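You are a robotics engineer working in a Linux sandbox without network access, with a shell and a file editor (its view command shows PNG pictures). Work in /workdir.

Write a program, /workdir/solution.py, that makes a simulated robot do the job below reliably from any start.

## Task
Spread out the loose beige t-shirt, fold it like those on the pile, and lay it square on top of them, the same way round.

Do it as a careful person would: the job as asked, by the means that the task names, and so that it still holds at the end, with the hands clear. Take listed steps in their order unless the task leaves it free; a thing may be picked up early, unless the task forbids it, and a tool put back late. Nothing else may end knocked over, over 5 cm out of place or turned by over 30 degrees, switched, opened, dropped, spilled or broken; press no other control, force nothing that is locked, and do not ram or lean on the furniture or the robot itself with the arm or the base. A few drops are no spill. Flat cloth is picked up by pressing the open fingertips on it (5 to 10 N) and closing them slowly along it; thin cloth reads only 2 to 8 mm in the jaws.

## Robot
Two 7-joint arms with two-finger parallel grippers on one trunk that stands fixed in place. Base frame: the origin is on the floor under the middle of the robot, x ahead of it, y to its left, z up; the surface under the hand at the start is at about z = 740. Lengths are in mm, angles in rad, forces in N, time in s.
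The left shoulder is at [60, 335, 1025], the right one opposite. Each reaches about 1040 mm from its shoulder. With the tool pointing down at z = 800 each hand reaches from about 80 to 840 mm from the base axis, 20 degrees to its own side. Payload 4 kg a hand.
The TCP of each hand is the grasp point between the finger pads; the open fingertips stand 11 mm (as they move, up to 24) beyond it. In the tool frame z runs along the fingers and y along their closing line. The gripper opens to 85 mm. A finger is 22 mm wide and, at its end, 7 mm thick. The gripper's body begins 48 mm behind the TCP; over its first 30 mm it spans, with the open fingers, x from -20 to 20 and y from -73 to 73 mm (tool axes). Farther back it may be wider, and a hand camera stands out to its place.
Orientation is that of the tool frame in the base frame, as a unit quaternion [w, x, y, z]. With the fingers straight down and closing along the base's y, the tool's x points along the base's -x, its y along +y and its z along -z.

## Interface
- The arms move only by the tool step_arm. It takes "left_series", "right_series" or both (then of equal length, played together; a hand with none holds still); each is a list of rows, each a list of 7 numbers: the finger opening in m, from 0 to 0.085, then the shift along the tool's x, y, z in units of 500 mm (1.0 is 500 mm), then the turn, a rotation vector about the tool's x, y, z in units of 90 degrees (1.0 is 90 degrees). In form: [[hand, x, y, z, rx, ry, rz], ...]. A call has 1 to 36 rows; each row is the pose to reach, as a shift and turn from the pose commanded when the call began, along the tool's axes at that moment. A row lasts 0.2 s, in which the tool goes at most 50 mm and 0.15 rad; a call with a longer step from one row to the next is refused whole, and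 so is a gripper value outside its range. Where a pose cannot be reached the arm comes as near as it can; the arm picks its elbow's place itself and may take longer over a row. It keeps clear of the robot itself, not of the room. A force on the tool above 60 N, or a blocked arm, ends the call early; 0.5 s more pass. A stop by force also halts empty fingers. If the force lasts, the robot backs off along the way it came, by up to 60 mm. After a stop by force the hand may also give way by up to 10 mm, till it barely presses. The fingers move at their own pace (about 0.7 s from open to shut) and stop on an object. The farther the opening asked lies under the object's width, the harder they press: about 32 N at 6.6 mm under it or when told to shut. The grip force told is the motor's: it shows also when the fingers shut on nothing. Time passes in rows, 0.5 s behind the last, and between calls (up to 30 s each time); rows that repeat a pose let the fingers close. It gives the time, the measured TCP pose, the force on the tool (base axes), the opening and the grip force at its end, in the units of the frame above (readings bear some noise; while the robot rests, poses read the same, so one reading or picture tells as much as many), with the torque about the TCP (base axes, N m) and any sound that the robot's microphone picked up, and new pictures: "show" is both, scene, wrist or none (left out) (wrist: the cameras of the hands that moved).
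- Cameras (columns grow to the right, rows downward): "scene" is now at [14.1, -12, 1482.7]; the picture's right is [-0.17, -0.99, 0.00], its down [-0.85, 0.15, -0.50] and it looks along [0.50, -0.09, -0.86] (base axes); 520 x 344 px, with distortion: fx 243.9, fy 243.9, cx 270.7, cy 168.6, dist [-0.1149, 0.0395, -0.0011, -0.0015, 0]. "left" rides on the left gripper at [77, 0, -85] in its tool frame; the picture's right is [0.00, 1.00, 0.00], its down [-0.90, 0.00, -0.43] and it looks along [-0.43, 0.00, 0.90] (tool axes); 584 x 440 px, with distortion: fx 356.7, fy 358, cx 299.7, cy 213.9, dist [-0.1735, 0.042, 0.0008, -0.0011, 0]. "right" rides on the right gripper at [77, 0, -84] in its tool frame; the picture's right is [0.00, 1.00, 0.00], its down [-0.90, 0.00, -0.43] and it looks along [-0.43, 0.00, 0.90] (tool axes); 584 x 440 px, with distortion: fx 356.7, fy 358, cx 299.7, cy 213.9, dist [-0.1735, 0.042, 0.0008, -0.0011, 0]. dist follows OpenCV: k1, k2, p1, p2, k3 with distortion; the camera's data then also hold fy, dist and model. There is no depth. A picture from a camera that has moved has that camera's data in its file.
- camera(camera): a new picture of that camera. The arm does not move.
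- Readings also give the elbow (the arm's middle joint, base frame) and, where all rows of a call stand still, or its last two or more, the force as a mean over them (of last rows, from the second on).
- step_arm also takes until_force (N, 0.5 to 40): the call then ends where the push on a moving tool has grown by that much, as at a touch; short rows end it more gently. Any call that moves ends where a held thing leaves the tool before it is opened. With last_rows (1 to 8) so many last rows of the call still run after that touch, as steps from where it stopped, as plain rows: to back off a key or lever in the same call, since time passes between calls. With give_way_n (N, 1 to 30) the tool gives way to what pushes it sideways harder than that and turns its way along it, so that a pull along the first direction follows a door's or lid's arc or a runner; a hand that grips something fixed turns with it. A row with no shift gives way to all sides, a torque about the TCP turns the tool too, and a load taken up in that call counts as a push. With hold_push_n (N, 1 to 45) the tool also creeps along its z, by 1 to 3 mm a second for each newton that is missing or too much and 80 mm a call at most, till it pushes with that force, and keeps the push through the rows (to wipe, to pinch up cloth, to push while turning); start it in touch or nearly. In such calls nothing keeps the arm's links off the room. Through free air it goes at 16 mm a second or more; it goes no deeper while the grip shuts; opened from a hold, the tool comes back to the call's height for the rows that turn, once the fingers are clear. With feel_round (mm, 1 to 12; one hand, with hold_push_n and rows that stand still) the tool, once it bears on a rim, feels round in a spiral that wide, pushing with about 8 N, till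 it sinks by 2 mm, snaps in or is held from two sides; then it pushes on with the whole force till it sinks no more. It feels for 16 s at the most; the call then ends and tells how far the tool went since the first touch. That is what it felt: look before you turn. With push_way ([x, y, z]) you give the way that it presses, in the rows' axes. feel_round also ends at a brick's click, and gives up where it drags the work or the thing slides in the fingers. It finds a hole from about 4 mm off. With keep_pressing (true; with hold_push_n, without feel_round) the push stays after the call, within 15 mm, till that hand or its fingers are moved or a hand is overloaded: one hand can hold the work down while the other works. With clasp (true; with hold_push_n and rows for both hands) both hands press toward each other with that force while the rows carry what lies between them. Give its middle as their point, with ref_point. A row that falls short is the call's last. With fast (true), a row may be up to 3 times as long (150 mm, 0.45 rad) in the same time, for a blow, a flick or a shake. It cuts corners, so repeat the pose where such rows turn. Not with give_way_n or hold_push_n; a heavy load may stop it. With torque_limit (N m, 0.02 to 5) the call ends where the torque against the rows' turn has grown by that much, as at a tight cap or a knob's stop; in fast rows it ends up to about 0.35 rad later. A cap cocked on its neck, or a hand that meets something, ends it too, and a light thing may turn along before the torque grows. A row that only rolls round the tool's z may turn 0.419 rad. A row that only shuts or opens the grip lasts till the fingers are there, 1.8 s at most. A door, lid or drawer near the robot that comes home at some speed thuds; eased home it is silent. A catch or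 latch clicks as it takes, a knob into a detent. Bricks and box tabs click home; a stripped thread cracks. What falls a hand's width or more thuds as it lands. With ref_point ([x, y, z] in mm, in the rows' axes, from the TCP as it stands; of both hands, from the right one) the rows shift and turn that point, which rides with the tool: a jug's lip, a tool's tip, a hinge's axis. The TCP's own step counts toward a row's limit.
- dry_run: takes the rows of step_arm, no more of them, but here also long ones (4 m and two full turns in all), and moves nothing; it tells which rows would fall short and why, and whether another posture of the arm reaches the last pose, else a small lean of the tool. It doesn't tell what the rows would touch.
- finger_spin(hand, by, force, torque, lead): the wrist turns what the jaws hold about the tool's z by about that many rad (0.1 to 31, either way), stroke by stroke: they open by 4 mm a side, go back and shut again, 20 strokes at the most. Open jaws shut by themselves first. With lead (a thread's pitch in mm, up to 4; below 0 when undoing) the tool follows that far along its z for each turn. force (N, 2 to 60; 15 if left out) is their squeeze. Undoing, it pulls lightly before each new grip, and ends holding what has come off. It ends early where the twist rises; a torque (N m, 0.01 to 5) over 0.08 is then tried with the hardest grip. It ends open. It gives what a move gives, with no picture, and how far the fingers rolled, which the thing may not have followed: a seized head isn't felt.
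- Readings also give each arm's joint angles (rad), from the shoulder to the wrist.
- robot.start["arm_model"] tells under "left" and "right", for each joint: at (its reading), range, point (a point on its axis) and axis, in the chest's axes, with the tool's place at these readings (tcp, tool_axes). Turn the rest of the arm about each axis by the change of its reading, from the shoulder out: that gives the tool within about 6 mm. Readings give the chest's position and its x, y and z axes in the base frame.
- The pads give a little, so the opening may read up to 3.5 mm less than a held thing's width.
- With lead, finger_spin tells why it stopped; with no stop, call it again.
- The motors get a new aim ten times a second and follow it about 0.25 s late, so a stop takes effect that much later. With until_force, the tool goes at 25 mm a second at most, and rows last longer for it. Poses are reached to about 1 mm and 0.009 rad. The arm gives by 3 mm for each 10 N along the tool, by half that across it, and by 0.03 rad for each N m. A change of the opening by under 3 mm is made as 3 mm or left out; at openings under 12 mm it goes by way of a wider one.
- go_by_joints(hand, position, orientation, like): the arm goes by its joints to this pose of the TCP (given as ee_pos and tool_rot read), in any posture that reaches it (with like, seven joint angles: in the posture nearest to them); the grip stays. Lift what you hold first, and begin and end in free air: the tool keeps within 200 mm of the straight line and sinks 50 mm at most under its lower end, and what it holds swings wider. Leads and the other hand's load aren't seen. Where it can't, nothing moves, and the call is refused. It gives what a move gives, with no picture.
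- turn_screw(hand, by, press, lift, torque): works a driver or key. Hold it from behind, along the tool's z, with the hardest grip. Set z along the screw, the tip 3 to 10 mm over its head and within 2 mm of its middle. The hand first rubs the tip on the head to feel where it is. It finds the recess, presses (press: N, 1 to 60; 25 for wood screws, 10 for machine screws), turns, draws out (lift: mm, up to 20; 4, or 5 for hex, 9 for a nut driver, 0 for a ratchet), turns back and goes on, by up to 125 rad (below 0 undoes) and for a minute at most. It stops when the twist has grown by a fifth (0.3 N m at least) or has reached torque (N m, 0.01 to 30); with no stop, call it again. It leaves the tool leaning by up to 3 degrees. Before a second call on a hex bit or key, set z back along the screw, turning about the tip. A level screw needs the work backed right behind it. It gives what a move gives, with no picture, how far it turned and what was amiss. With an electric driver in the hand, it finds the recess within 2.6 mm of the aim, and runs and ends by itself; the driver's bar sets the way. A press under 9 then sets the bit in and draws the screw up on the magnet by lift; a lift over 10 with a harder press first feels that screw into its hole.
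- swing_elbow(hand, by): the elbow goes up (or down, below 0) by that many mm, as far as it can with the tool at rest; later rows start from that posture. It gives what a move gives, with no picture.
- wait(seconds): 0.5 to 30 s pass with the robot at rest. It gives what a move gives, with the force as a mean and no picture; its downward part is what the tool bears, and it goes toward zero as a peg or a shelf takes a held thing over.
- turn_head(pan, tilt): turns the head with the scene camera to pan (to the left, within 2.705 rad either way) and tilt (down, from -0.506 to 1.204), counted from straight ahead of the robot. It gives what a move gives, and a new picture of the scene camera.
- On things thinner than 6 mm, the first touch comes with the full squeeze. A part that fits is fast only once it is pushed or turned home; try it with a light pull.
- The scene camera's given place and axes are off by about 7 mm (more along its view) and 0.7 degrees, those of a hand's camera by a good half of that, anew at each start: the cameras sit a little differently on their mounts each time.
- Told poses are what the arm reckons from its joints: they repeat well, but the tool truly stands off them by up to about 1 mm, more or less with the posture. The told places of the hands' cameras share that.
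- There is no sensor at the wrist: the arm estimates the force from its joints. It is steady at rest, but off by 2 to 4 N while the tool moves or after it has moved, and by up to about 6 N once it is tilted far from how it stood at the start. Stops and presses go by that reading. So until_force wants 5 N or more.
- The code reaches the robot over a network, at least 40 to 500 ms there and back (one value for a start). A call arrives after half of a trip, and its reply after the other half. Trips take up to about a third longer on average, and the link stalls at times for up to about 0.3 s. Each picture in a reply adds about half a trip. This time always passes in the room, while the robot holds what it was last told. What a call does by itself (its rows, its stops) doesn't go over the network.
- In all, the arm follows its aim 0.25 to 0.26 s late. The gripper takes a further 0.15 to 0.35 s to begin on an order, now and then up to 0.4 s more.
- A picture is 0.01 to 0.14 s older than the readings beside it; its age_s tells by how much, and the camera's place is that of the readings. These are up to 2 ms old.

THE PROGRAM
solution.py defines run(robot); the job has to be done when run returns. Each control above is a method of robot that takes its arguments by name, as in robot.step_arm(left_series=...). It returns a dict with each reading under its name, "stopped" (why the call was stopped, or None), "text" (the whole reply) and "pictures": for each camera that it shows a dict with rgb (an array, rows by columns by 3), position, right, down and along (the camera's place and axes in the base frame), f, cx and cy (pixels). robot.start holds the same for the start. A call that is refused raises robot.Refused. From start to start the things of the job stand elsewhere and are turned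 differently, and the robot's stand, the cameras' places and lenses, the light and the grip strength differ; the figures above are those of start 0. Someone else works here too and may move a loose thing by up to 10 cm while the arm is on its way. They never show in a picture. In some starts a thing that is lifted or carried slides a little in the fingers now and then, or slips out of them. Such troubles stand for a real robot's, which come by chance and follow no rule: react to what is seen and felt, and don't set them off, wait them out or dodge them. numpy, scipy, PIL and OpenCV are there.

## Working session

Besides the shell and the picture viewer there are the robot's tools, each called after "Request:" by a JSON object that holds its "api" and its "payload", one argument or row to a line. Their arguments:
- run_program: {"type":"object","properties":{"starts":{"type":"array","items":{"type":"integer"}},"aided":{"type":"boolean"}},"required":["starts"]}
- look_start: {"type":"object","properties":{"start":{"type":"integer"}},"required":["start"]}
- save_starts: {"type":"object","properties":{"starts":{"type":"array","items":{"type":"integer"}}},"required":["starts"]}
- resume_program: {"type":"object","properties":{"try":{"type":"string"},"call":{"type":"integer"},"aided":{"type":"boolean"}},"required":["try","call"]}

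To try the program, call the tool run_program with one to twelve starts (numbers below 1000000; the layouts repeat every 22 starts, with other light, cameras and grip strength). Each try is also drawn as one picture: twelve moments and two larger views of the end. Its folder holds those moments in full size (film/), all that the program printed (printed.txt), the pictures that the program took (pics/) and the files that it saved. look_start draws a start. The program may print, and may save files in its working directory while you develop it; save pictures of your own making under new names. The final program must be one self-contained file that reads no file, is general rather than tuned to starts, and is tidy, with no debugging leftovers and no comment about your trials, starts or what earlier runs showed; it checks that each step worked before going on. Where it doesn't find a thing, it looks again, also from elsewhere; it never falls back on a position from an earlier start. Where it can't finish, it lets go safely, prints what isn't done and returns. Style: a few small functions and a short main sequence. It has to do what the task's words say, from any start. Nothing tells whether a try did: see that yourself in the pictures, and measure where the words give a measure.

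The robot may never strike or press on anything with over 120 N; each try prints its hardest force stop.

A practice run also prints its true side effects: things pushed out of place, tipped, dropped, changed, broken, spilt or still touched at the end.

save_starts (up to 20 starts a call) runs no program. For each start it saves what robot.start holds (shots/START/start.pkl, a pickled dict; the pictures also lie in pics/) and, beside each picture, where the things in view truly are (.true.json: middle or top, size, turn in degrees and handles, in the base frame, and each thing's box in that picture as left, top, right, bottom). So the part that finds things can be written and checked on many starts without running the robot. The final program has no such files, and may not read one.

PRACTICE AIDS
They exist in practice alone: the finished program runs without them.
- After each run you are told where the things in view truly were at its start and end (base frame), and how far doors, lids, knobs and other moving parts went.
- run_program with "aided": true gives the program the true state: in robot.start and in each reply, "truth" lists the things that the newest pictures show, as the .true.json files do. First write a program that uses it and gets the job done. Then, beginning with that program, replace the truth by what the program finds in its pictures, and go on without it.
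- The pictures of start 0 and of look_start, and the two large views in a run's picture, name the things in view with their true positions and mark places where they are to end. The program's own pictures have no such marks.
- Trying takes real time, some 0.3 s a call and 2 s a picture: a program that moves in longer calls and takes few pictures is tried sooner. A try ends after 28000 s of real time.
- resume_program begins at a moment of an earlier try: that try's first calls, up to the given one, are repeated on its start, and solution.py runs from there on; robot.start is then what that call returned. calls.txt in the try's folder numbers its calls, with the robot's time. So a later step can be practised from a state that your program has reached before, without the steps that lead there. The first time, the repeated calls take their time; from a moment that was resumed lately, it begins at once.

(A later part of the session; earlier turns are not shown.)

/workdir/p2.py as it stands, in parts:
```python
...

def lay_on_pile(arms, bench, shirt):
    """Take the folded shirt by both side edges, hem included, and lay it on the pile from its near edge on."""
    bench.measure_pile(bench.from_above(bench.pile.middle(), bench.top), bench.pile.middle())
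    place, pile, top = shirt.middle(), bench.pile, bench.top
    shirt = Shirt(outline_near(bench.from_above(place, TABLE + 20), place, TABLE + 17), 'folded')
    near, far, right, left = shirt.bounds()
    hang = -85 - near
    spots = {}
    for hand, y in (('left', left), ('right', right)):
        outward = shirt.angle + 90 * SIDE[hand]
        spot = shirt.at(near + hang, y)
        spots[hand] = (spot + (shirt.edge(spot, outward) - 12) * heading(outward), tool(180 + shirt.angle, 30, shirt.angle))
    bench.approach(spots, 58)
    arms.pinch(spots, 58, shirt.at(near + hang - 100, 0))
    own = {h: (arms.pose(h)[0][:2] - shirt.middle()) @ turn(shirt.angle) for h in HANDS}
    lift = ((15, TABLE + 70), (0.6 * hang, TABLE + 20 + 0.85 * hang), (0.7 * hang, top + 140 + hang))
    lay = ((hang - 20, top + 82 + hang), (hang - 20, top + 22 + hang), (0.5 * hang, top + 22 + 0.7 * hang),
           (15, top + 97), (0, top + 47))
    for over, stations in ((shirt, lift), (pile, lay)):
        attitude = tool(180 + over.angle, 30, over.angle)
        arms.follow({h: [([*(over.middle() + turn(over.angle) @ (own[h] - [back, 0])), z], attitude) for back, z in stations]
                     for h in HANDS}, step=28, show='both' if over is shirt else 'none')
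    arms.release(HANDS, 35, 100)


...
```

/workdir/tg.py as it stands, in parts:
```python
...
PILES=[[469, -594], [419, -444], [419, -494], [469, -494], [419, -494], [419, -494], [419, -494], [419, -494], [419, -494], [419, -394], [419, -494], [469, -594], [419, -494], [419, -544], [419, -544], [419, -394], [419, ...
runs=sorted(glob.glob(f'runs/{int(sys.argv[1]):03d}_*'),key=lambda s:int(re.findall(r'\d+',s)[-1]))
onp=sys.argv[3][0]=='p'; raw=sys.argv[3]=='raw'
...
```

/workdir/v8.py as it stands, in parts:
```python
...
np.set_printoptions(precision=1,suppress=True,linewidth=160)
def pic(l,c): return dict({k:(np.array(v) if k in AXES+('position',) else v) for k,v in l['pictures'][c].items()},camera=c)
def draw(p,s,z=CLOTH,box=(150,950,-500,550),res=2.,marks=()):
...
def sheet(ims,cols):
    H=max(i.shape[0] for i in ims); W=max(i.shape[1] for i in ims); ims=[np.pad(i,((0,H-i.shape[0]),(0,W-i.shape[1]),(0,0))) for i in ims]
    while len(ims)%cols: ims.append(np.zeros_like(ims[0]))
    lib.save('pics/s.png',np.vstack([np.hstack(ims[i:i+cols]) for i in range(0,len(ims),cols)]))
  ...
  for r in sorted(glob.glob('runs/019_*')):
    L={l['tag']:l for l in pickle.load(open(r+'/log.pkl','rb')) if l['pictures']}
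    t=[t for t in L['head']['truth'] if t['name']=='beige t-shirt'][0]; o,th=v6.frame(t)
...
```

View /workdir/pics/s.png

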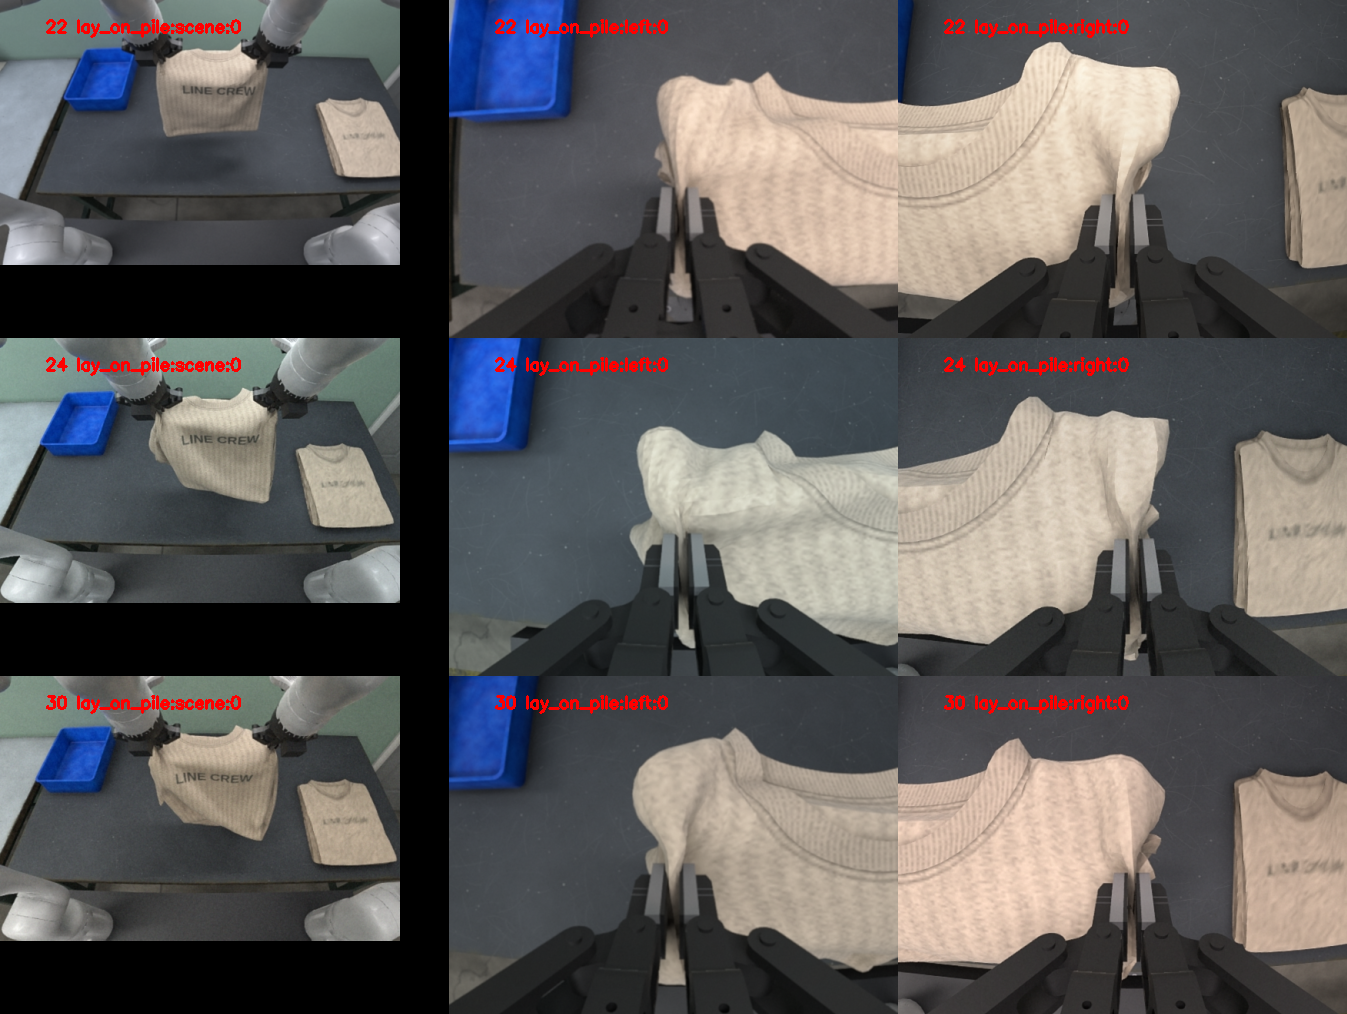

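```bash
cd /workdir && cat > v13.py <<'E'
import sys
from v8 import *
ims=[]
for r in sorted(glob.glob(f'runs/{int(sys.argv[1]):03d}_*')):
    for l in pickle.load(open(r+'/log.pkl','rb')):
        if l['tag'] in sys.argv[2].split(',') and 'scene' in l['pictures']:
            a,b,c,d=[int(v) for v in sys.argv[3].split(',')]; k=float(sys.argv[4])
            im=cv2.resize(l['pictures']['scene']['rgb'][a:b,c:d],None,fx=k,fy=k,interpolation=cv2.INTER_CUBIC); cv2.putText(im,r.split('start')[-1]+f" {l['n']}",(5,20),0,.6,(255,0,0),2); ims.append(im)
sheet(ims,int(sys.argv[5]))
E
python v13.py 22 lay_on_pile 30,250,165,385 1.7 5; for k in 23 26 28 29 31 33; do grep -E "lay_on_pile(.pinch.grip| t=)" runs/022_start$k/log.txt | cut -c1-230| sed 's/F\[[^]]*\]//g; s/lay_on_pile//'; done
```

```text
[117] .pinch.grip t=318.0 real=29 l:[556, 127, 772]  g4.0 J[0.8, 0.4, 0.2, -0.8] r:[554, -119, 773]  g7.2 J[0.5, -0.1, 1.9, -2.4] 
[118]  t=322.1 real=50 l:[384, 129, 1150]  g3.5 J[1.8, 0.7, 0.6, -1.1] r:[383, -113, 1147]  g5.2 J[0.5, -0.4, 0.4, -1.0] 
[119]  t=329.9 real=73 l:[489, -319, 814]  g3.5 J[1.3, 0.4, 0.1, -1.2] r:[492, -565, 817]  g5.5 J[1.9, 2.5, 1.2, -0.4] 
[111] .pinch.grip t=318.1 real=50 l:[548, 116, 773]  g3.6 J[0.9, 0.5, 0.2, -0.9] r:[552, -144, 772]  g4.4 J[0.3, -0.2, 2.1, -2.4] 
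[112]  t=322.4 real=58 l:[381, 111, 1146]  g3.6 J[1.8, 0.8, 0.6, -1.2] r:[385, -146, 1145]  g4.1 J[0.3, -0.4, 0.3, -0.8] 
[113]  t=330.6 real=84 l:[482, -366, 815]  g3.6 J[1.3, 0.4, 0.2, -1.3] r:[484, -628, 817]  g4.1 J[1.7, 2.2, 1.0, -0.1] 
[111] .pinch.grip t=289.7 real=47 l:[555, 123, 773]  g3.5 J[0.8, 0.4, 0.2, -0.8] r:[554, -134, 774]  g6.3 J[0.4, -0.2, 2.0, -2.4] 
[112]  t=293.7 real=64 l:[384, 121, 1148]  g3.5 J[1.8, 0.8, 0.6, -1.2] r:[382, -131, 1148]  g5.9 J[0.4, -0.4, 0.4, -0.9] 
[113]  t=301.5 real=115 l:[489, -366, 814]  g3.5 J[1.3, 0.4, 0.2, -1.3] r:[488, -625, 819]  g5.9 J[1.6, 2.2, 1.2, -0.2] 
[117] .pinch.grip t=332.5 real=108 l:[563, 127, 771]  g6.4 J[0.8, 0.4, 0.2, -0.7] r:[556, -135, 775]  g5.6 J[0.4, -0.1, 1.9, -2.4] 
[118]  t=336.7 real=45 l:[391, 128, 1150]  g4.4 J[1.7, 0.7, 0.6, -1.1] r:[384, -129, 1150]  g4.8 J[0.4, -0.4, 0.4, -1.0] 
[119]  t=345.1 real=70 l:[489, -364, 815]  g4.4 J[1.3, 0.4, 0.2, -1.3] r:[489, -627, 820]  g4.8 J[1.6, 2.1, 1.2, -0.2] 
[117] .pinch.grip t=295.8 real=28 l:[545, 142, 773]  g5.8 J[0.8, 0.4, 0.2, -0.8] r:[554, -116, 773]  g5.8 J[0.4, -0.1, 2.0, -2.4] 
[118]  t=299.8 real=68 l:[375, 132, 1146]  g4.7 J[2.0, 0.8, 0.7, -1.3] r:[386, -122, 1145]  g3.2 J[0.4, -0.4, 0.4, -0.9] 
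[119]  t=307.6 real=101 l:[483, -263, 816]  g4.7 J[1.3, 0.3, 0.2, -1.3] r:[483, -522, 816]  g3.2 J[2.1, 2.7, 1.0, -0.3] 
[111] .pinch.grip t=279.2 real=27 l:[591, 102, 774]  g5.3 J[0.8, 0.4, 0.2, -0.8] r:[596, -147, 775]  g5.3 J[0.8, 0.5, 1.0, -1.5] stopped in row 1 (left hand): the held thing left the tool; the com
[125] .pinch.grip t=315.3 real=123 l:[588, 97, 773]  g5.7 J[0.8, 0.4, 0.2, -0.9] r:[594, -143, 773]  g8.4 J[0.8, 0.5, 1.1, -1.6] 
[126]  t=319.3 real=67 l:[422, 90, 1142]  g5.3 J[1.5, 0.6, 0.4, -1.0] r:[426, -145, 1140]  g7.2 J[0.5, -0.2, 0.4, -0.8] 
[127]  t=327.3 real=103 l:[536, -470, 814]  g4.9 J[1.3, 0.5, 0.0, -1.2] r:[536, -714, 819]  g7.2 J[1.7, 2.2, 0.8, 0.3] 
```

View /workdir/pics/s.png

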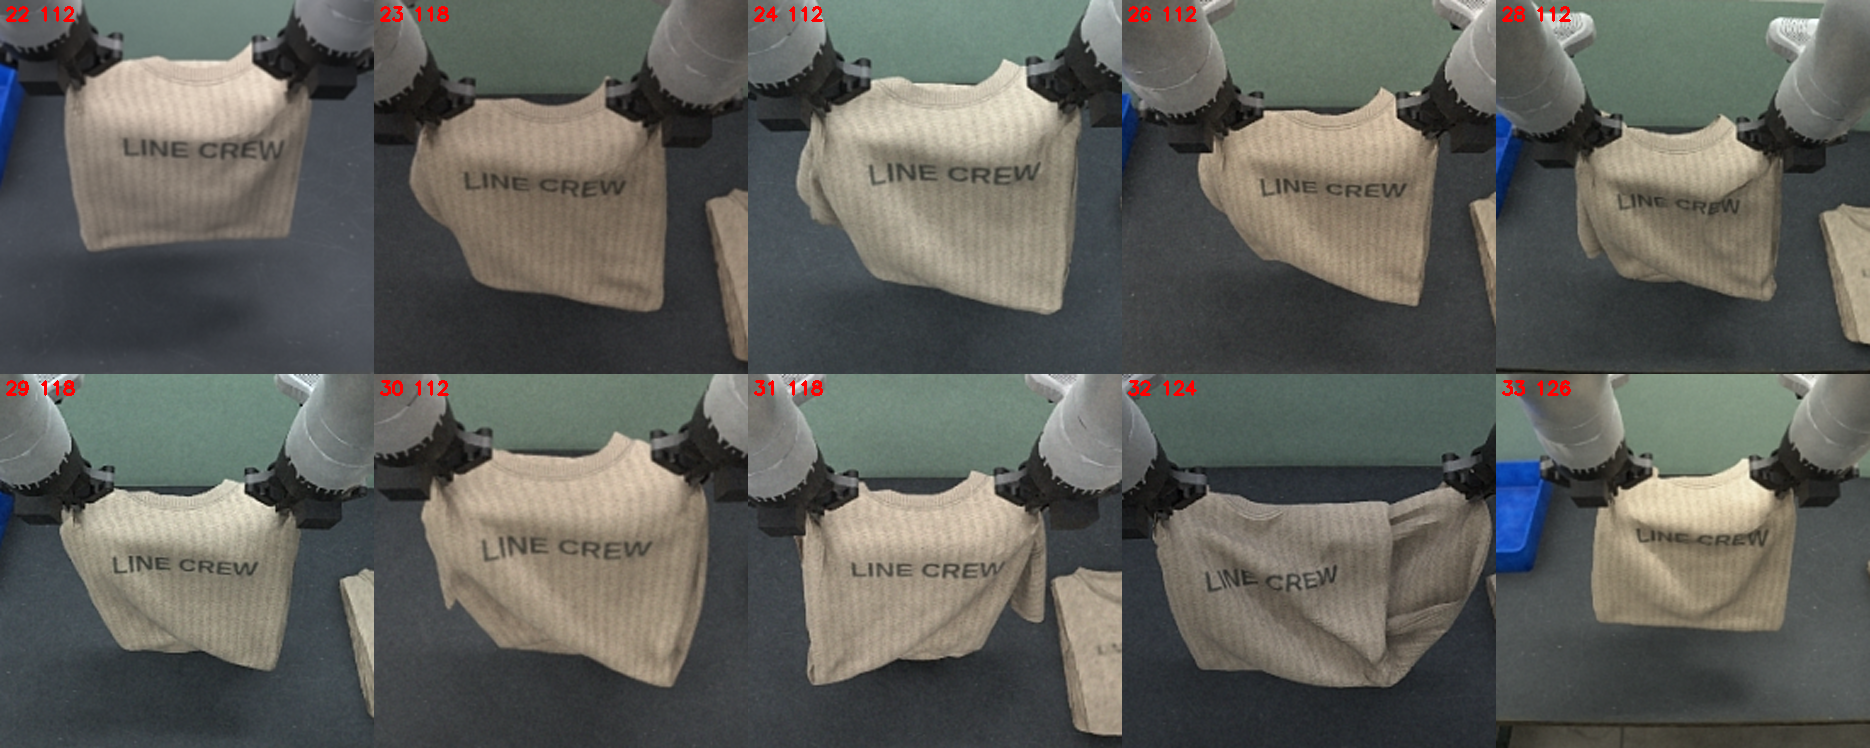

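```bash
cd /workdir && for r in 012 013 014 015 016 017 018; do echo "$r: $(ls -d runs/${r}_* | tr '\n' ' ')"; done; diff <(sed -n '/^def run/,$p' runs/017_*/solution.py | head -60) /dev/null | cut -c3-230 | head -45; echo ------; sed -n '/^def run/,$p' runs/018_start5/solution.py | cut -c1-230 | tail -28
```

```text
012: runs/012_start0 runs/012_start1 runs/012_start10 runs/012_start11 runs/012_start2 runs/012_start3 runs/012_start4 runs/012_start5 runs/012_start6 runs/012_start7 runs/012_start8 runs/012_start9 
013: runs/013_start0 runs/013_start1 runs/013_start2 runs/013_start3 runs/013_start4 runs/013_start5 runs/013_start6 runs/013_start7 
014: runs/014_start1 
015: runs/015_start0 runs/015_start11 runs/015_start2 runs/015_start9 
016: runs/016_start0 runs/016_start1 runs/016_start10 runs/016_start11 runs/016_start2 runs/016_start3 runs/016_start4 runs/016_start5 runs/016_start6 runs/016_start7 runs/016_start8 runs/016_start9 
017: runs/017_start5 
018: runs/018_start5 
17d0
def run(robot):
    a=Arms(robot); a.dry=DRY; up=30*DRY
    try:
        t=thing(robot.start); pile=np.array([419.,-494]); xe=pile[0]-229
        o=np.array(t['neck'][:2])+[0,-12]; th=0.5; F=lambda p:o+rot2(th)@np.array(p,float)
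        c=F((-335,-5)); T={h:(c+rot2(th)@[0,103*SIDE[h]],ori(180+90*SIDE[h]+th)) for h in HANDS}
        hover(a,T,.05,show='wrist'); pinch(a,T)
        S={h:a.pos(h) for h in HANDS}; Q={h:a.rot(h) for h in HANDS}
        wp=lambda h,dx,z,w:(S[h]+[dx,w*SIDE[h],z],Q[h])
        back=xe+110-c[0]
        a.path({h:[wp(h,30,55,5),wp(h,250,250,10)] for h in HANDS},step=35,tag='peel',show='scene')
        a.path({h:[wp(h,240,215,10),wp(h,30,170,10)] for h in HANDS},step=35,tag='mid',show='scene')
        a.path({h:[wp(h,back+90,100,10),wp(h,back,10,10)] for h in HANDS},step=35,tag='back')
        a.grip(HANDS,[.03]); a.by({h:[0,0,90] for h in HANDS},tag='up'); park(a); t=thing(a.cam(tag='half'))
        a.go({'right':([xe+260,c[1],1130],ori(180))},tag='look',show='wrist')
    except RuntimeError as e: log('ABORT',e)
    finally: a.dump()
------
def run(robot):
    a=Arms(robot); a.dry=DRY; up=30*DRY
    try:
        t=thing(robot.start); pile=np.array([419.,-494]); xe=pile[0]-229
        o=np.array(t['neck'][:2])+[0,-12]; th=0.5; F=lambda p:o+rot2(th)@np.array(p,float)
        c=F((-350,0)); T={h:(c+rot2(th)@[0,103*SIDE[h]],ori(180+90*SIDE[h]+th)) for h in HANDS}
        hover(a,T,.05); pinch(a,T)
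        S={h:a.pos(h) for h in HANDS}; Q={h:a.rot(h) for h in HANDS}
        wp=lambda h,dx,z,w:(S[h]+[dx,w*SIDE[h],z],Q[h])
        back=xe+110-c[0]
        a.path({h:[wp(h,30,55,5),wp(h,250,240,8),wp(h,240,205,8),wp(h,30,160,8),wp(h,back+90,100,8),wp(h,back,10,8)] for h in HANDS},step=35,tag='back')
        a.grip(HANDS,[.03]); a.by({h:[0,0,90] for h in HANDS},tag='up'); park(a); t=thing(a.cam(tag='half'))
        xf=xe+98; xp=min(c[0] for c in t['own_corners'][:2])-18; yc=-17
        T={h:(np.array([xp,yc+135*SIDE[h]]),ori(180,30,0)) for h in HANDS}
        hover(a,T,.056,show='wrist'); pinch(a,T,.056)
        S={h:a.pos(h) for h in HANDS}; Q={h:a.rot(h) for h in HANDS}; L=xp-xf
        wp=lambda h,x,y,z:(np.array([x,y+S[h][1]-yc,z]),Q[h])
        a.path({h:[wp(h,xp-15,yc,810),wp(h,xp-L*.6,yc,760+L*.85),wp(h,xp-L*.7,yc,850+L)] for h in HANDS},tag='lift',step=30,show='both')
        x0=pile[0]-186
        a.path({h:[wp(h,x0+20,pile[1],850+L)] for h in HANDS},tag='carry',step=30,hold=4,show='scene')
        a.path({h:[wp(h,x0+20,pile[1],790+L),wp(h,x0+L*.5,pile[1],790+L*.7),wp(h,x0+L-15,pile[1],865)] for h in HANDS},tag='lay',step=25,show='both')
        a.path({h:[wp(h,x0+L,pile[1],815)] for h in HANDS},tag='lay',step=25,show='both')
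        a.grip(HANDS,[.035]); a.by({h:[0,0,100] for h in HANDS},tag='up'); park(a,['left']); park(a,['right']); a.cam(tag='end')
        a.go({'right':([pile[0]+130,pile[1],1190],ori(180))},tag='look',show='wrist')
    except RuntimeError as e: log('ABORT',e)
    finally: a.dump()
```

```bash
cd /workdir && f(){ cut -c1-300 | sed 's/ J\[[^]]*\]//g; s/ real=[0-9]*//; s/ far 900.*//'; }; grep -E "SEE|turn_|truth" runs/022_start25/log.txt | f | tail -32; echo; grep -E "SEE|truth|turn_out" runs/022_start27/log.txt | f | head -18; echo; grep -E "SEE|truth|fold_in_half|fold_side.pinch.grip" runs/022_start32/log.txt | f | tail -30
```

```text
[38] turn_out_sleeve.grip t=84.6 l:[559, 480, 1120] F[1, 0, 0] g40.0 r:[722, -361, 771] F[0, 2, 0] g39.5 
[39] turn_out_sleeve.shift t=86.8 l:[560, 480, 1120] F[1, 0, 0] g40.0 r:[753, -387, 838] F[-1, 1, -1] g40.0 
SEE hem up 7.1 [873.3 -17.8] 2.5 {'hem': 331} far 946.0 top 768.0 pile [ 473.5 -487. ] [359.6 278.5] 0.9
[43] turn_down_hem.approach.hover t=97.2 l:[536, 230, 815] F[0, -1, 1] g40.0 r:[909, -77, 815] F[0, 1, -1] g40.0 
[44] turn_down_hem.pinch.press.hover t=98.9 l:[536, 231, 771] F[0, 0, 2] g40.0 r:[910, -77, 771] F[-2, -1, -3] g40.0 
[45] turn_down_hem.pinch.press.grip t=100.2 l:[537, 230, 767] F[0, 0, 2] g40.0 r:[915, -75, 765] F[-4, -1, 5] g40.0 
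[46] turn_down_hem.pinch.grip t=105.8 l:[540, 227, 766] F[0, 0, 8] g3.5 r:[917, -74, 767] F[-2, -1, 6] g2.8 
[47] turn_down_hem.pinch.release.grip t=107.7 l:[540, 227, 766] F[0, 0, 8] g3.5 r:[918, -74, 766] F[-2, -1, 0] g40.5 
[48] turn_down_hem.pinch.release.shift t=108.6 l:[540, 227, 766] F[0, 0, 8] g3.5 r:[915, -75, 801] F[-2, 0, -1] g40.8 
[49] turn_down_hem.pinch.hover t=109.5 l:[540, 227, 766] F[0, 0, 8] g3.5 r:[901, -73, 816] F[-1, 1, -1] g40.8 
[50] turn_down_hem.pinch.press.hover t=111.3 l:[540, 227, 766] F[0, 0, 8] g3.5 r:[900, -74, 771] F[-1, 1, 0] g40.8 
[51] turn_down_hem.pinch.press.grip t=112.6 l:[540, 227, 766] F[0, 0, 8] g3.5 r:[901, -73, 766] F[-4, -2, 8] g40.8 
[52] turn_down_hem.pinch.grip t=118.2 l:[540, 227, 766] F[0, 0, 8] g3.5 r:[903, -74, 767] F[-5, -2, 9] g2.5 
[53] turn_down_hem.pinch.release.grip t=120.6 l:[540, 227, 766] F[0, 0, 8] g3.5 r:[904, -74, 767] F[-1, 1, -1] g40.5 
[54] turn_down_hem.pinch.release.shift t=121.4 l:[540, 227, 766] F[0, 0, 8] g3.5 r:[900, -74, 797] F[-1, 0, -1] g40.5 
[55] turn_down_hem.pinch.hover t=122.1 l:[540, 227, 766] F[0, 0, 8] g3.5 r:[890, -71, 814] F[0, 1, -2] g40.5 
[56] turn_down_hem.pinch.press.hover t=123.7 l:[540, 227, 766] F[0, 0, 8] g3.5 r:[892, -69, 773] F[0, 2, -2] g40.5 
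[57] turn_down_hem.pinch.press.grip t=125.0 l:[540, 227, 766] F[0, 0, 8] g3.5 r:[894, -70, 765] F[-2, 0, 7] g40.8 
[58] turn_down_hem.pinch.grip t=130.6 l:[540, 227, 766] F[0, 0, 8] g3.5 r:[896, -71, 767] F[-1, -1, 8] g3.5 
[59] turn_down_hem.free_left_corner.shift t=133.9 l:[397, 225, 783] F[3, -1, 0] g3.5 r:[752, -71, 847] F[-2, 0, -1] g3.5 
[60] turn_down_hem.free_left_corner.release.grip t=135.7 l:[397, 225, 783] F[1, 0, 0] g40.5 r:[752, -71, 847] F[-2, 0, -2] g3.5 
[61] turn_down_hem.free_left_corner.release.shift t=136.6 l:[397, 225, 853] F[2, 0, 0] g40.5 r:[752, -71, 847] F[-2, -1, -1] g3.5 
[62] turn_down_hem.free_left_corner.hover t=138.2 l:[568, 304, 940] F[0, 0, 1] g0.0 r:[752, -71, 847] F[-3, 0, -1] g3.5 
[63] turn_down_hem.free_left_corner.hover t=139.6 l:[628, 272, 814] F[0, 0, 1] g50.0 r:[752, -71, 848] F[-1, 1, -2] g3.5 
[64] turn_down_hem.free_left_corner.pinch.press.hover t=141.2 l:[628, 272, 772] F[0, -1, 1] g50.0 r:[752, -71, 847] F[-2, 1, -2] g3.5 
[65] turn_down_hem.free_left_corner.pinch.press.grip t=142.6 l:[628, 272, 764] F[0, -1, 3] g50.0 r:[752, -71, 847] F[-2, 1, -2] g3.5 
[66] turn_down_hem.free_left_corner.pinch.grip t=148.1 l:[629, 271, 766] F[-1, -1, 8] g4.5 r:[752, -71, 848] F[-2, 1, -2] g3.5 
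[67] turn_down_hem t=153.9 l:[202, 179, 778] F[4, -1, 2] g4.0 r:[223, -271, 779] F[0, 1, -1] g3.5 
[68] turn_down_hem.release.grip t=155.4 l:[203, 179, 778] F[2, 0, 1] g50.0 r:[223, -271, 779] F[0, 1, -2] g50.5 
[69] turn_down_hem.release.shift t=156.4 l:[203, 179, 858] F[0, 0, 1] g50.0 r:[224, -272, 860] F[-1, -1, -3] g50.5 
[70] turn_down_hem t=159.1 l:[449, 399, 1051] F[-1, -1, 0] g50.0 r:[451, -400, 1048] F[0, 0, -1] g50.5 
SEE left folded 32.4 [ 642.5 -264.6] -68.7 {'left': 90, 'end': 595} far 946.0 top 768.0 pile [ 473.5 -487. ] [359.6 278.5] 0.9

SEE heaped 3.8 [610.3  20. ] 0.6 {'hem': 335, 'sleeve': 170}
SEE heaped 3.3 [814.6   6.1] 2.5 {'hem': 333, 'sleeve': 179}
[27] turn_out_sleeve.approach.hover t=79.0 l:[560, 480, 1120] F[-2, 1, 2] g40.0 r:[607, -170, 816] F[-1, 2, 0] g40.0 
[28] turn_out_sleeve.pinch.press.hover t=81.2 l:[560, 480, 1119] F[-1, 1, 2] g40.0 r:[606, -170, 774] F[-1, 0, 0] g40.0 
[29] turn_out_sleeve.pinch.press.grip t=82.7 l:[560, 480, 1119] F[-1, 1, 2] g40.0 r:[605, -170, 770] F[-2, 1, 3] g40.0 
[30] turn_out_sleeve.pinch.grip t=88.7 l:[560, 480, 1119] F[-2, 1, 2] g40.0 r:[606, -171, 771] F[-2, -1, 4] g4.1 
[31] turn_out_sleeve t=91.8 l:[560, 480, 1119] F[-1, 0, 1] g40.0 r:[690, -364, 771] F[-2, 2, 2] g4.1 
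[32] turn_out_sleeve.grip t=94.4 l:[560, 480, 1119] F[0, 0, 1] g40.0 r:[690, -365, 773] F[0, -1, 1] g39.6 
[33] turn_out_sleeve.shift t=96.9 l:[560, 480, 1119] F[-1, 1, 0] g40.0 r:[721, -391, 839] F[0, 0, 0] g40.0 
SEE hem up 6.2 [828.  -15.1] 5.1 {'hem': 333}
SEE hem up 11.6 [829.2  -7.3] 5.7 {'hem': 331}
SEE hem up 14.2 [828.4  -5. ] 5.6 {'hem': 329}
SEE hem up 14.4 [828.3  -4.7] 5.5 {'hem': 329}
SEE hem up 14.6 [828.4  -4.1] 5.4 {'hem': 329}
SEE hem up 14.5 [828.4  -3.6] 5.4 {'hem': 329}
SEE hem up 14.6 [828.5  -3.6] 5.4 {'hem': 329}
SEE hem up 14.6 [828.5  -3. ] 5.3 {'hem': 329}
SEE hem up 14.7 [828.5  -2.6] 5.3 {'hem': 328}

SEE heaped 3.7 [642.8 -15.7] -10.0 {'hem': 334, 'sleeve': 167} far 902.0 top 768.0 pile [ 421.3 -491.7] [360.3 280. ] 0.8
SEE heaped 4.2 [825.1   4.6] -0.3 {'hem': 334, 'sleeve': 175} far 902.0 top 768.0 pile [ 421.3 -491.7] [360.3 280. ] 0.8
SEE hem up 7.2 [837.2 -15. ] 2.3 {'hem': 332} far 902.0 top 768.0 pile [ 421.3 -491.7] [360.3 280. ] 0.8
SEE flat 5.7 [783.9 -11. ] 1.9 {'end': 628} far 902.0 top 768.0 pile [ 421.3 -491.7] [360.3 280. ] 0.8
SEE flat 5.2 [862.   -3.5] 0.1 {'end': 638} far 902.0 top 768.0 pile [ 421.3 -491.7] [360.3 280. ] 0.8
[78] fold_side.pinch.grip t=186.9 l:[817, 121, 768] F[-2, -1, 5] g4.8 r:[268, 123, 768] F[2, -1, 6] g4.1 
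SEE left folded 4.9 [864.   25.7] -0.2 {'left': 128, 'end': 640} far 902.0 top 768.0 pile [ 421.3 -491.7] [360.3 280. ] 0.8
[91] fold_side.pinch.grip t=227.5 l:[266, -101, 768] F[0, -2, 7] g3.1 r:[822, -99, 768] F[1, -1, 8] g4.8 
SEE strip 11.4 [868.7   5.4] 1.0 {'left': 138, 'right': 121, 'end': 659} far 902.0 top 768.0 pile [ 421.3 -491.7] [360.3 280. ] 0.8
[100] fold_in_half.approach.hover t=252.6 l:[517, 113, 814] F[0, 0, 2] g50.3 r:[523, -85, 816] F[4, -3, -1] g50.3 
[101] fold_in_half.pinch.press.hover t=255.2 l:[517, 110, 770] F[0, 0, 2] g50.3 r:[521, -85, 771] F[4, 0, 0] g50.3 
[102] fold_in_half.pinch.press.grip t=256.7 l:[518, 111, 765] F[0, 0, 6] g50.3 r:[521, -85, 765] F[2, -1, 7] g51.3 
[103] fold_in_half.pinch.grip t=260.8 l:[518, 110, 768] F[0, 0, 9] g4.8 r:[523, -84, 768] F[4, -2, 7] g4.1 
[104] fold_in_half.shift t=267.3 l:[323, 118, 776] F[3, -2, 4] g4.8 r:[327, -99, 777] F[6, 3, 2] g4.1 
[105] fold_in_half.release.grip t=269.3 l:[322, 118, 775] F[0, 0, 1] g29.6 r:[325, -99, 774] F[2, 0, 0] g29.9 
[106] fold_in_half.release.shift t=270.3 l:[322, 118, 866] F[1, 0, 0] g29.6 r:[326, -99, 865] F[4, -1, -3] g29.9 
SEE folded 13.5 [643.8 -14.7] 0.9 {'left': 171, 'right': 180, 'end': 334} far 902.0 top 768.0 pile [ 421.3 -491.7] [360.3 280. ] 0.8
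```

```bash
cd /workdir && python tg.py 22 "heaped:scene:1,hem up,flat,flat:scene:1,left folded,strip" -40,730,-440,440 2.6 6 25,27,32,24
```

```text
(no output)
```

View /workdir/pics/s.png

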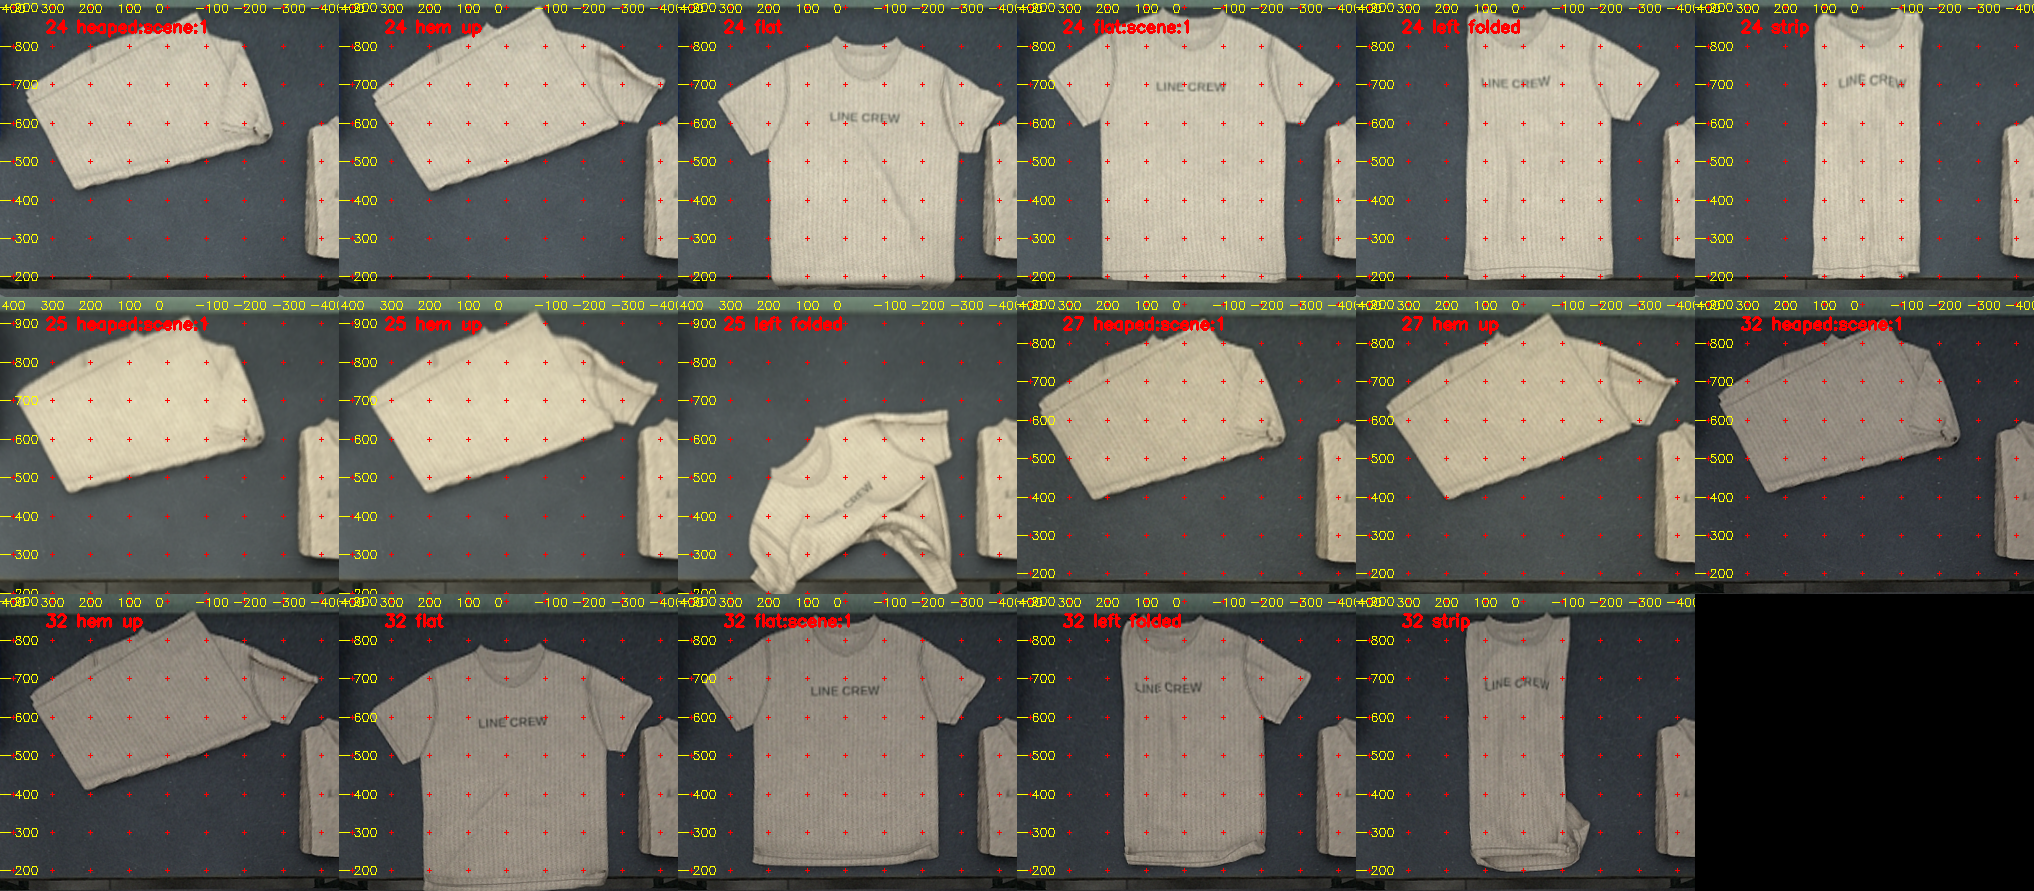

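```bash
cd /workdir && grep -h -A0 "SEE flat" runs/022_*/log.txt | cut -c1-62 | paste - - ; grep -h "SEE strip" runs/022_*/log.txt | cut -c1-90; grep -h "SEE folded" runs/022_*/log.txt | cut -c1-160;  for r in runs/022_*; do grep -h "turn_down_hem.*pinch.grip" $r/log.txt | sed -E 's/.*(g[0-9.]+) J.*(g[0-9.]+) J.*/\1,\2/' | tr '\n' ' '; echo; done; python tg.py 22 "flat,flat:scene:1" -90,130,-330,290 0.95 3 32,24,26,28,29,30
```

```text
SEE flat 6.6 [ 836.4 -121.4] 0.5 {'end': 611} far 946.0 top 76	--
SEE flat 6.6 [ 910.7 -111.3] -0.5 {'end': 674} far 946.0 top 7	--
SEE flat 7.6 [796.6  36.6] 1.6 {'end': 619} far 898.0 top 764.	--
SEE flat 8.7 [858.5  50.6] 0.5 {'end': 673} far 898.0 top 764.	--
SEE flat 6.1 [786.3 -34.2] 0.5 {'end': 609} far 898.0 top 768.	--
SEE flat 7.4 [859.7 -16.5] -0.5 {'end': 675} far 898.0 top 768	--
SEE flat 7.9 [793.  -33.6] -0.6 {'end': 618} far 898.0 top 768	--
SEE flat 7.8 [858.9  -9.4] 0.8 {'end': 675} far 898.0 top 768.	--
SEE flat 5.4 [787.6 -23.6] 0.3 {'end': 610} far 900.0 top 768.	--
SEE flat 5.5 [863.8 -15.3] -0.5 {'end': 675} far 900.0 top 768	--
SEE flat 6.2 [804.7 -18.6] 0.4 {'end': 628} far 904.0 top 768.	--
SEE flat 6.7 [864.3 -12.7] -0.6 {'end': 675} far 904.0 top 768	--
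SEE flat 8.6 [802.9 -36.6] 0.1 {'end': 627} far 900.0 top 764.	--
SEE flat 7.7 [860.7 -18.3] -0.4 {'end': 675} far 900.0 top 764	--
SEE flat 6.1 [789.2  90.1] 1.1 {'end': 613} far 896.0 top 768.	--
SEE flat 5.8 [855.  100.2] 0.5 {'end': 675} far 896.0 top 768.	--
SEE flat 5.7 [783.9 -11. ] 1.9 {'end': 628} far 902.0 top 768.	--
SEE flat 5.2 [862.   -3.5] 0.1 {'end': 638} far 902.0 top 768.	--
SEE flat 7.5 [ 841.  -132.2] 1.0 {'end': 613} far 950.0 top 76	--
SEE flat 10.3 [ 900.2 -111.4] 2.0 {'end': 674} far 950.0 top 7	
SEE strip 3.6 [919.  -19.7] 0.2 {'left': 142, 'right': 124, 'end': 667} far 946.0 top 768.
SEE strip 4.3 [861.4   7.2] 0.4 {'left': 134, 'right': 129, 'end': 667} far 898.0 top 764.
SEE strip 3.5 [861.9 -16.2] -0.3 {'left': 142, 'right': 129, 'end': 671} far 898.0 top 768
SEE strip 3.9 [862.9 -16.4] 0.3 {'left': 143, 'right': 124, 'end': 674} far 898.0 top 768.
SEE strip 2.7 [863.2   0.8] -0.3 {'left': 130, 'right': 140, 'end': 671} far 900.0 top 768
SEE strip 3.7 [868.8  -6.3] -1.7 {'left': 133, 'right': 139, 'end': 675} far 904.0 top 768
SEE strip 3.7 [863.7 -11.3] -0.7 {'left': 135, 'right': 140, 'end': 673} far 900.0 top 764
SEE strip 3.1 [858.4  24.7] 1.4 {'left': 130, 'right': 136, 'end': 668} far 896.0 top 768.
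SEE strip 11.4 [868.7   5.4] 1.0 {'left': 138, 'right': 121, 'end': 659} far 902.0 top 768
SEE strip 6.0 [904.4 -23.7] 2.1 {'left': 146, 'right': 124, 'end': 675} far 950.0 top 768.
SEE folded 3.6 [699.1 -24.5] -1.1 {'left': 152, 'right': 136, 'end': 335} far 946.0 top 768.0 pile [ 470.8 -590.4] [359.  278.6] 0.6
SEE folded 3.4 [647.1  -2.9] -0.9 {'left': 143, 'right': 136, 'end': 345} far 898.0 top 764.0 pile [ 422.3 -441.4] [362.2 280.4] 0.8
SEE folded 4.9 [647.  -11.8] -0.2 {'left': 145, 'right': 145, 'end': 341} far 898.0 top 768.0 pile [ 422.  -491.7] [360.4 280.2] 0.8
SEE folded 6.3 [640.8 -17.5] -0.8 {'left': 147, 'right': 139, 'end': 338} far 898.0 top 768.0 pile [ 419.2 -492.2] [360.2 280.3] 0.8
SEE folded 4.8 [644.4   5.7] -0.5 {'left': 133, 'right': 156, 'end': 340} far 900.0 top 768.0 pile [ 421.5 -492.9] [360.9 280.4] 0.9
SEE folded 4.9 [649.3  -8.8] -1.6 {'left': 151, 'right': 141, 'end': 345} far 904.0 top 768.0 pile [ 421.2 -494.3] [362.9 281.5] 0.8
SEE folded 6.0 [652.2  -2.6] 0.1 {'left': 140, 'right': 149, 'end': 348} far 900.0 top 764.0 pile [ 421.5 -493.9] [362.  281.1] 0.6
SEE folded 4.7 [640.   20.3] 1.9 {'left': 137, 'right': 146, 'end': 340} far 896.0 top 768.0 pile [ 418.9 -390.4] [358.7 278.4] 0.6
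SEE folded 13.5 [643.8 -14.7] 0.9 {'left': 171, 'right': 180, 'end': 334} far 902.0 top 768.0 pile [ 421.3 -491.7] [360.3 280. ] 0.8
SEE folded 6.0 [687.7 -31.9] 0.8 {'left': 154, 'right': 140, 'end': 343} far 950.0 top 768.0 pile [ 471.6 -591.7] [361.2 280.5] 0.7
SEE folded 6.3 [685.5 -31. ] 1.6 {'left': 153, 'right': 137, 'end': 336} far 950.0 top 768.0 pile [ 472.6 -591.7] [361.7 281. ] 0.7
g3.4,g4.2 g4.6,g3.4 
g2.8,g4.5 g4.5,g4.0 g7.2,g2.5 
g3.2,g3.6 g3.6,g3.6 
g3.5,g2.8 g3.5,g2.5 g3.5,g3.5 g4.5,g3.5 
g3.6,g4.1 g4.1,g3.6 

g3.1,g3.5 g3.8,g3.5 
g2.0,g4.0 g6.0,g4.0 g4.4,g3.6 
g3.5,g3.8 g3.8,g3.5 
g3.2,g4.3 g6.1,g4.3 
g4.4,g4.1 g2.7,g3.7 g3.7,g3.7 
g3.0,g3.4 g4.6,g3.4 
```

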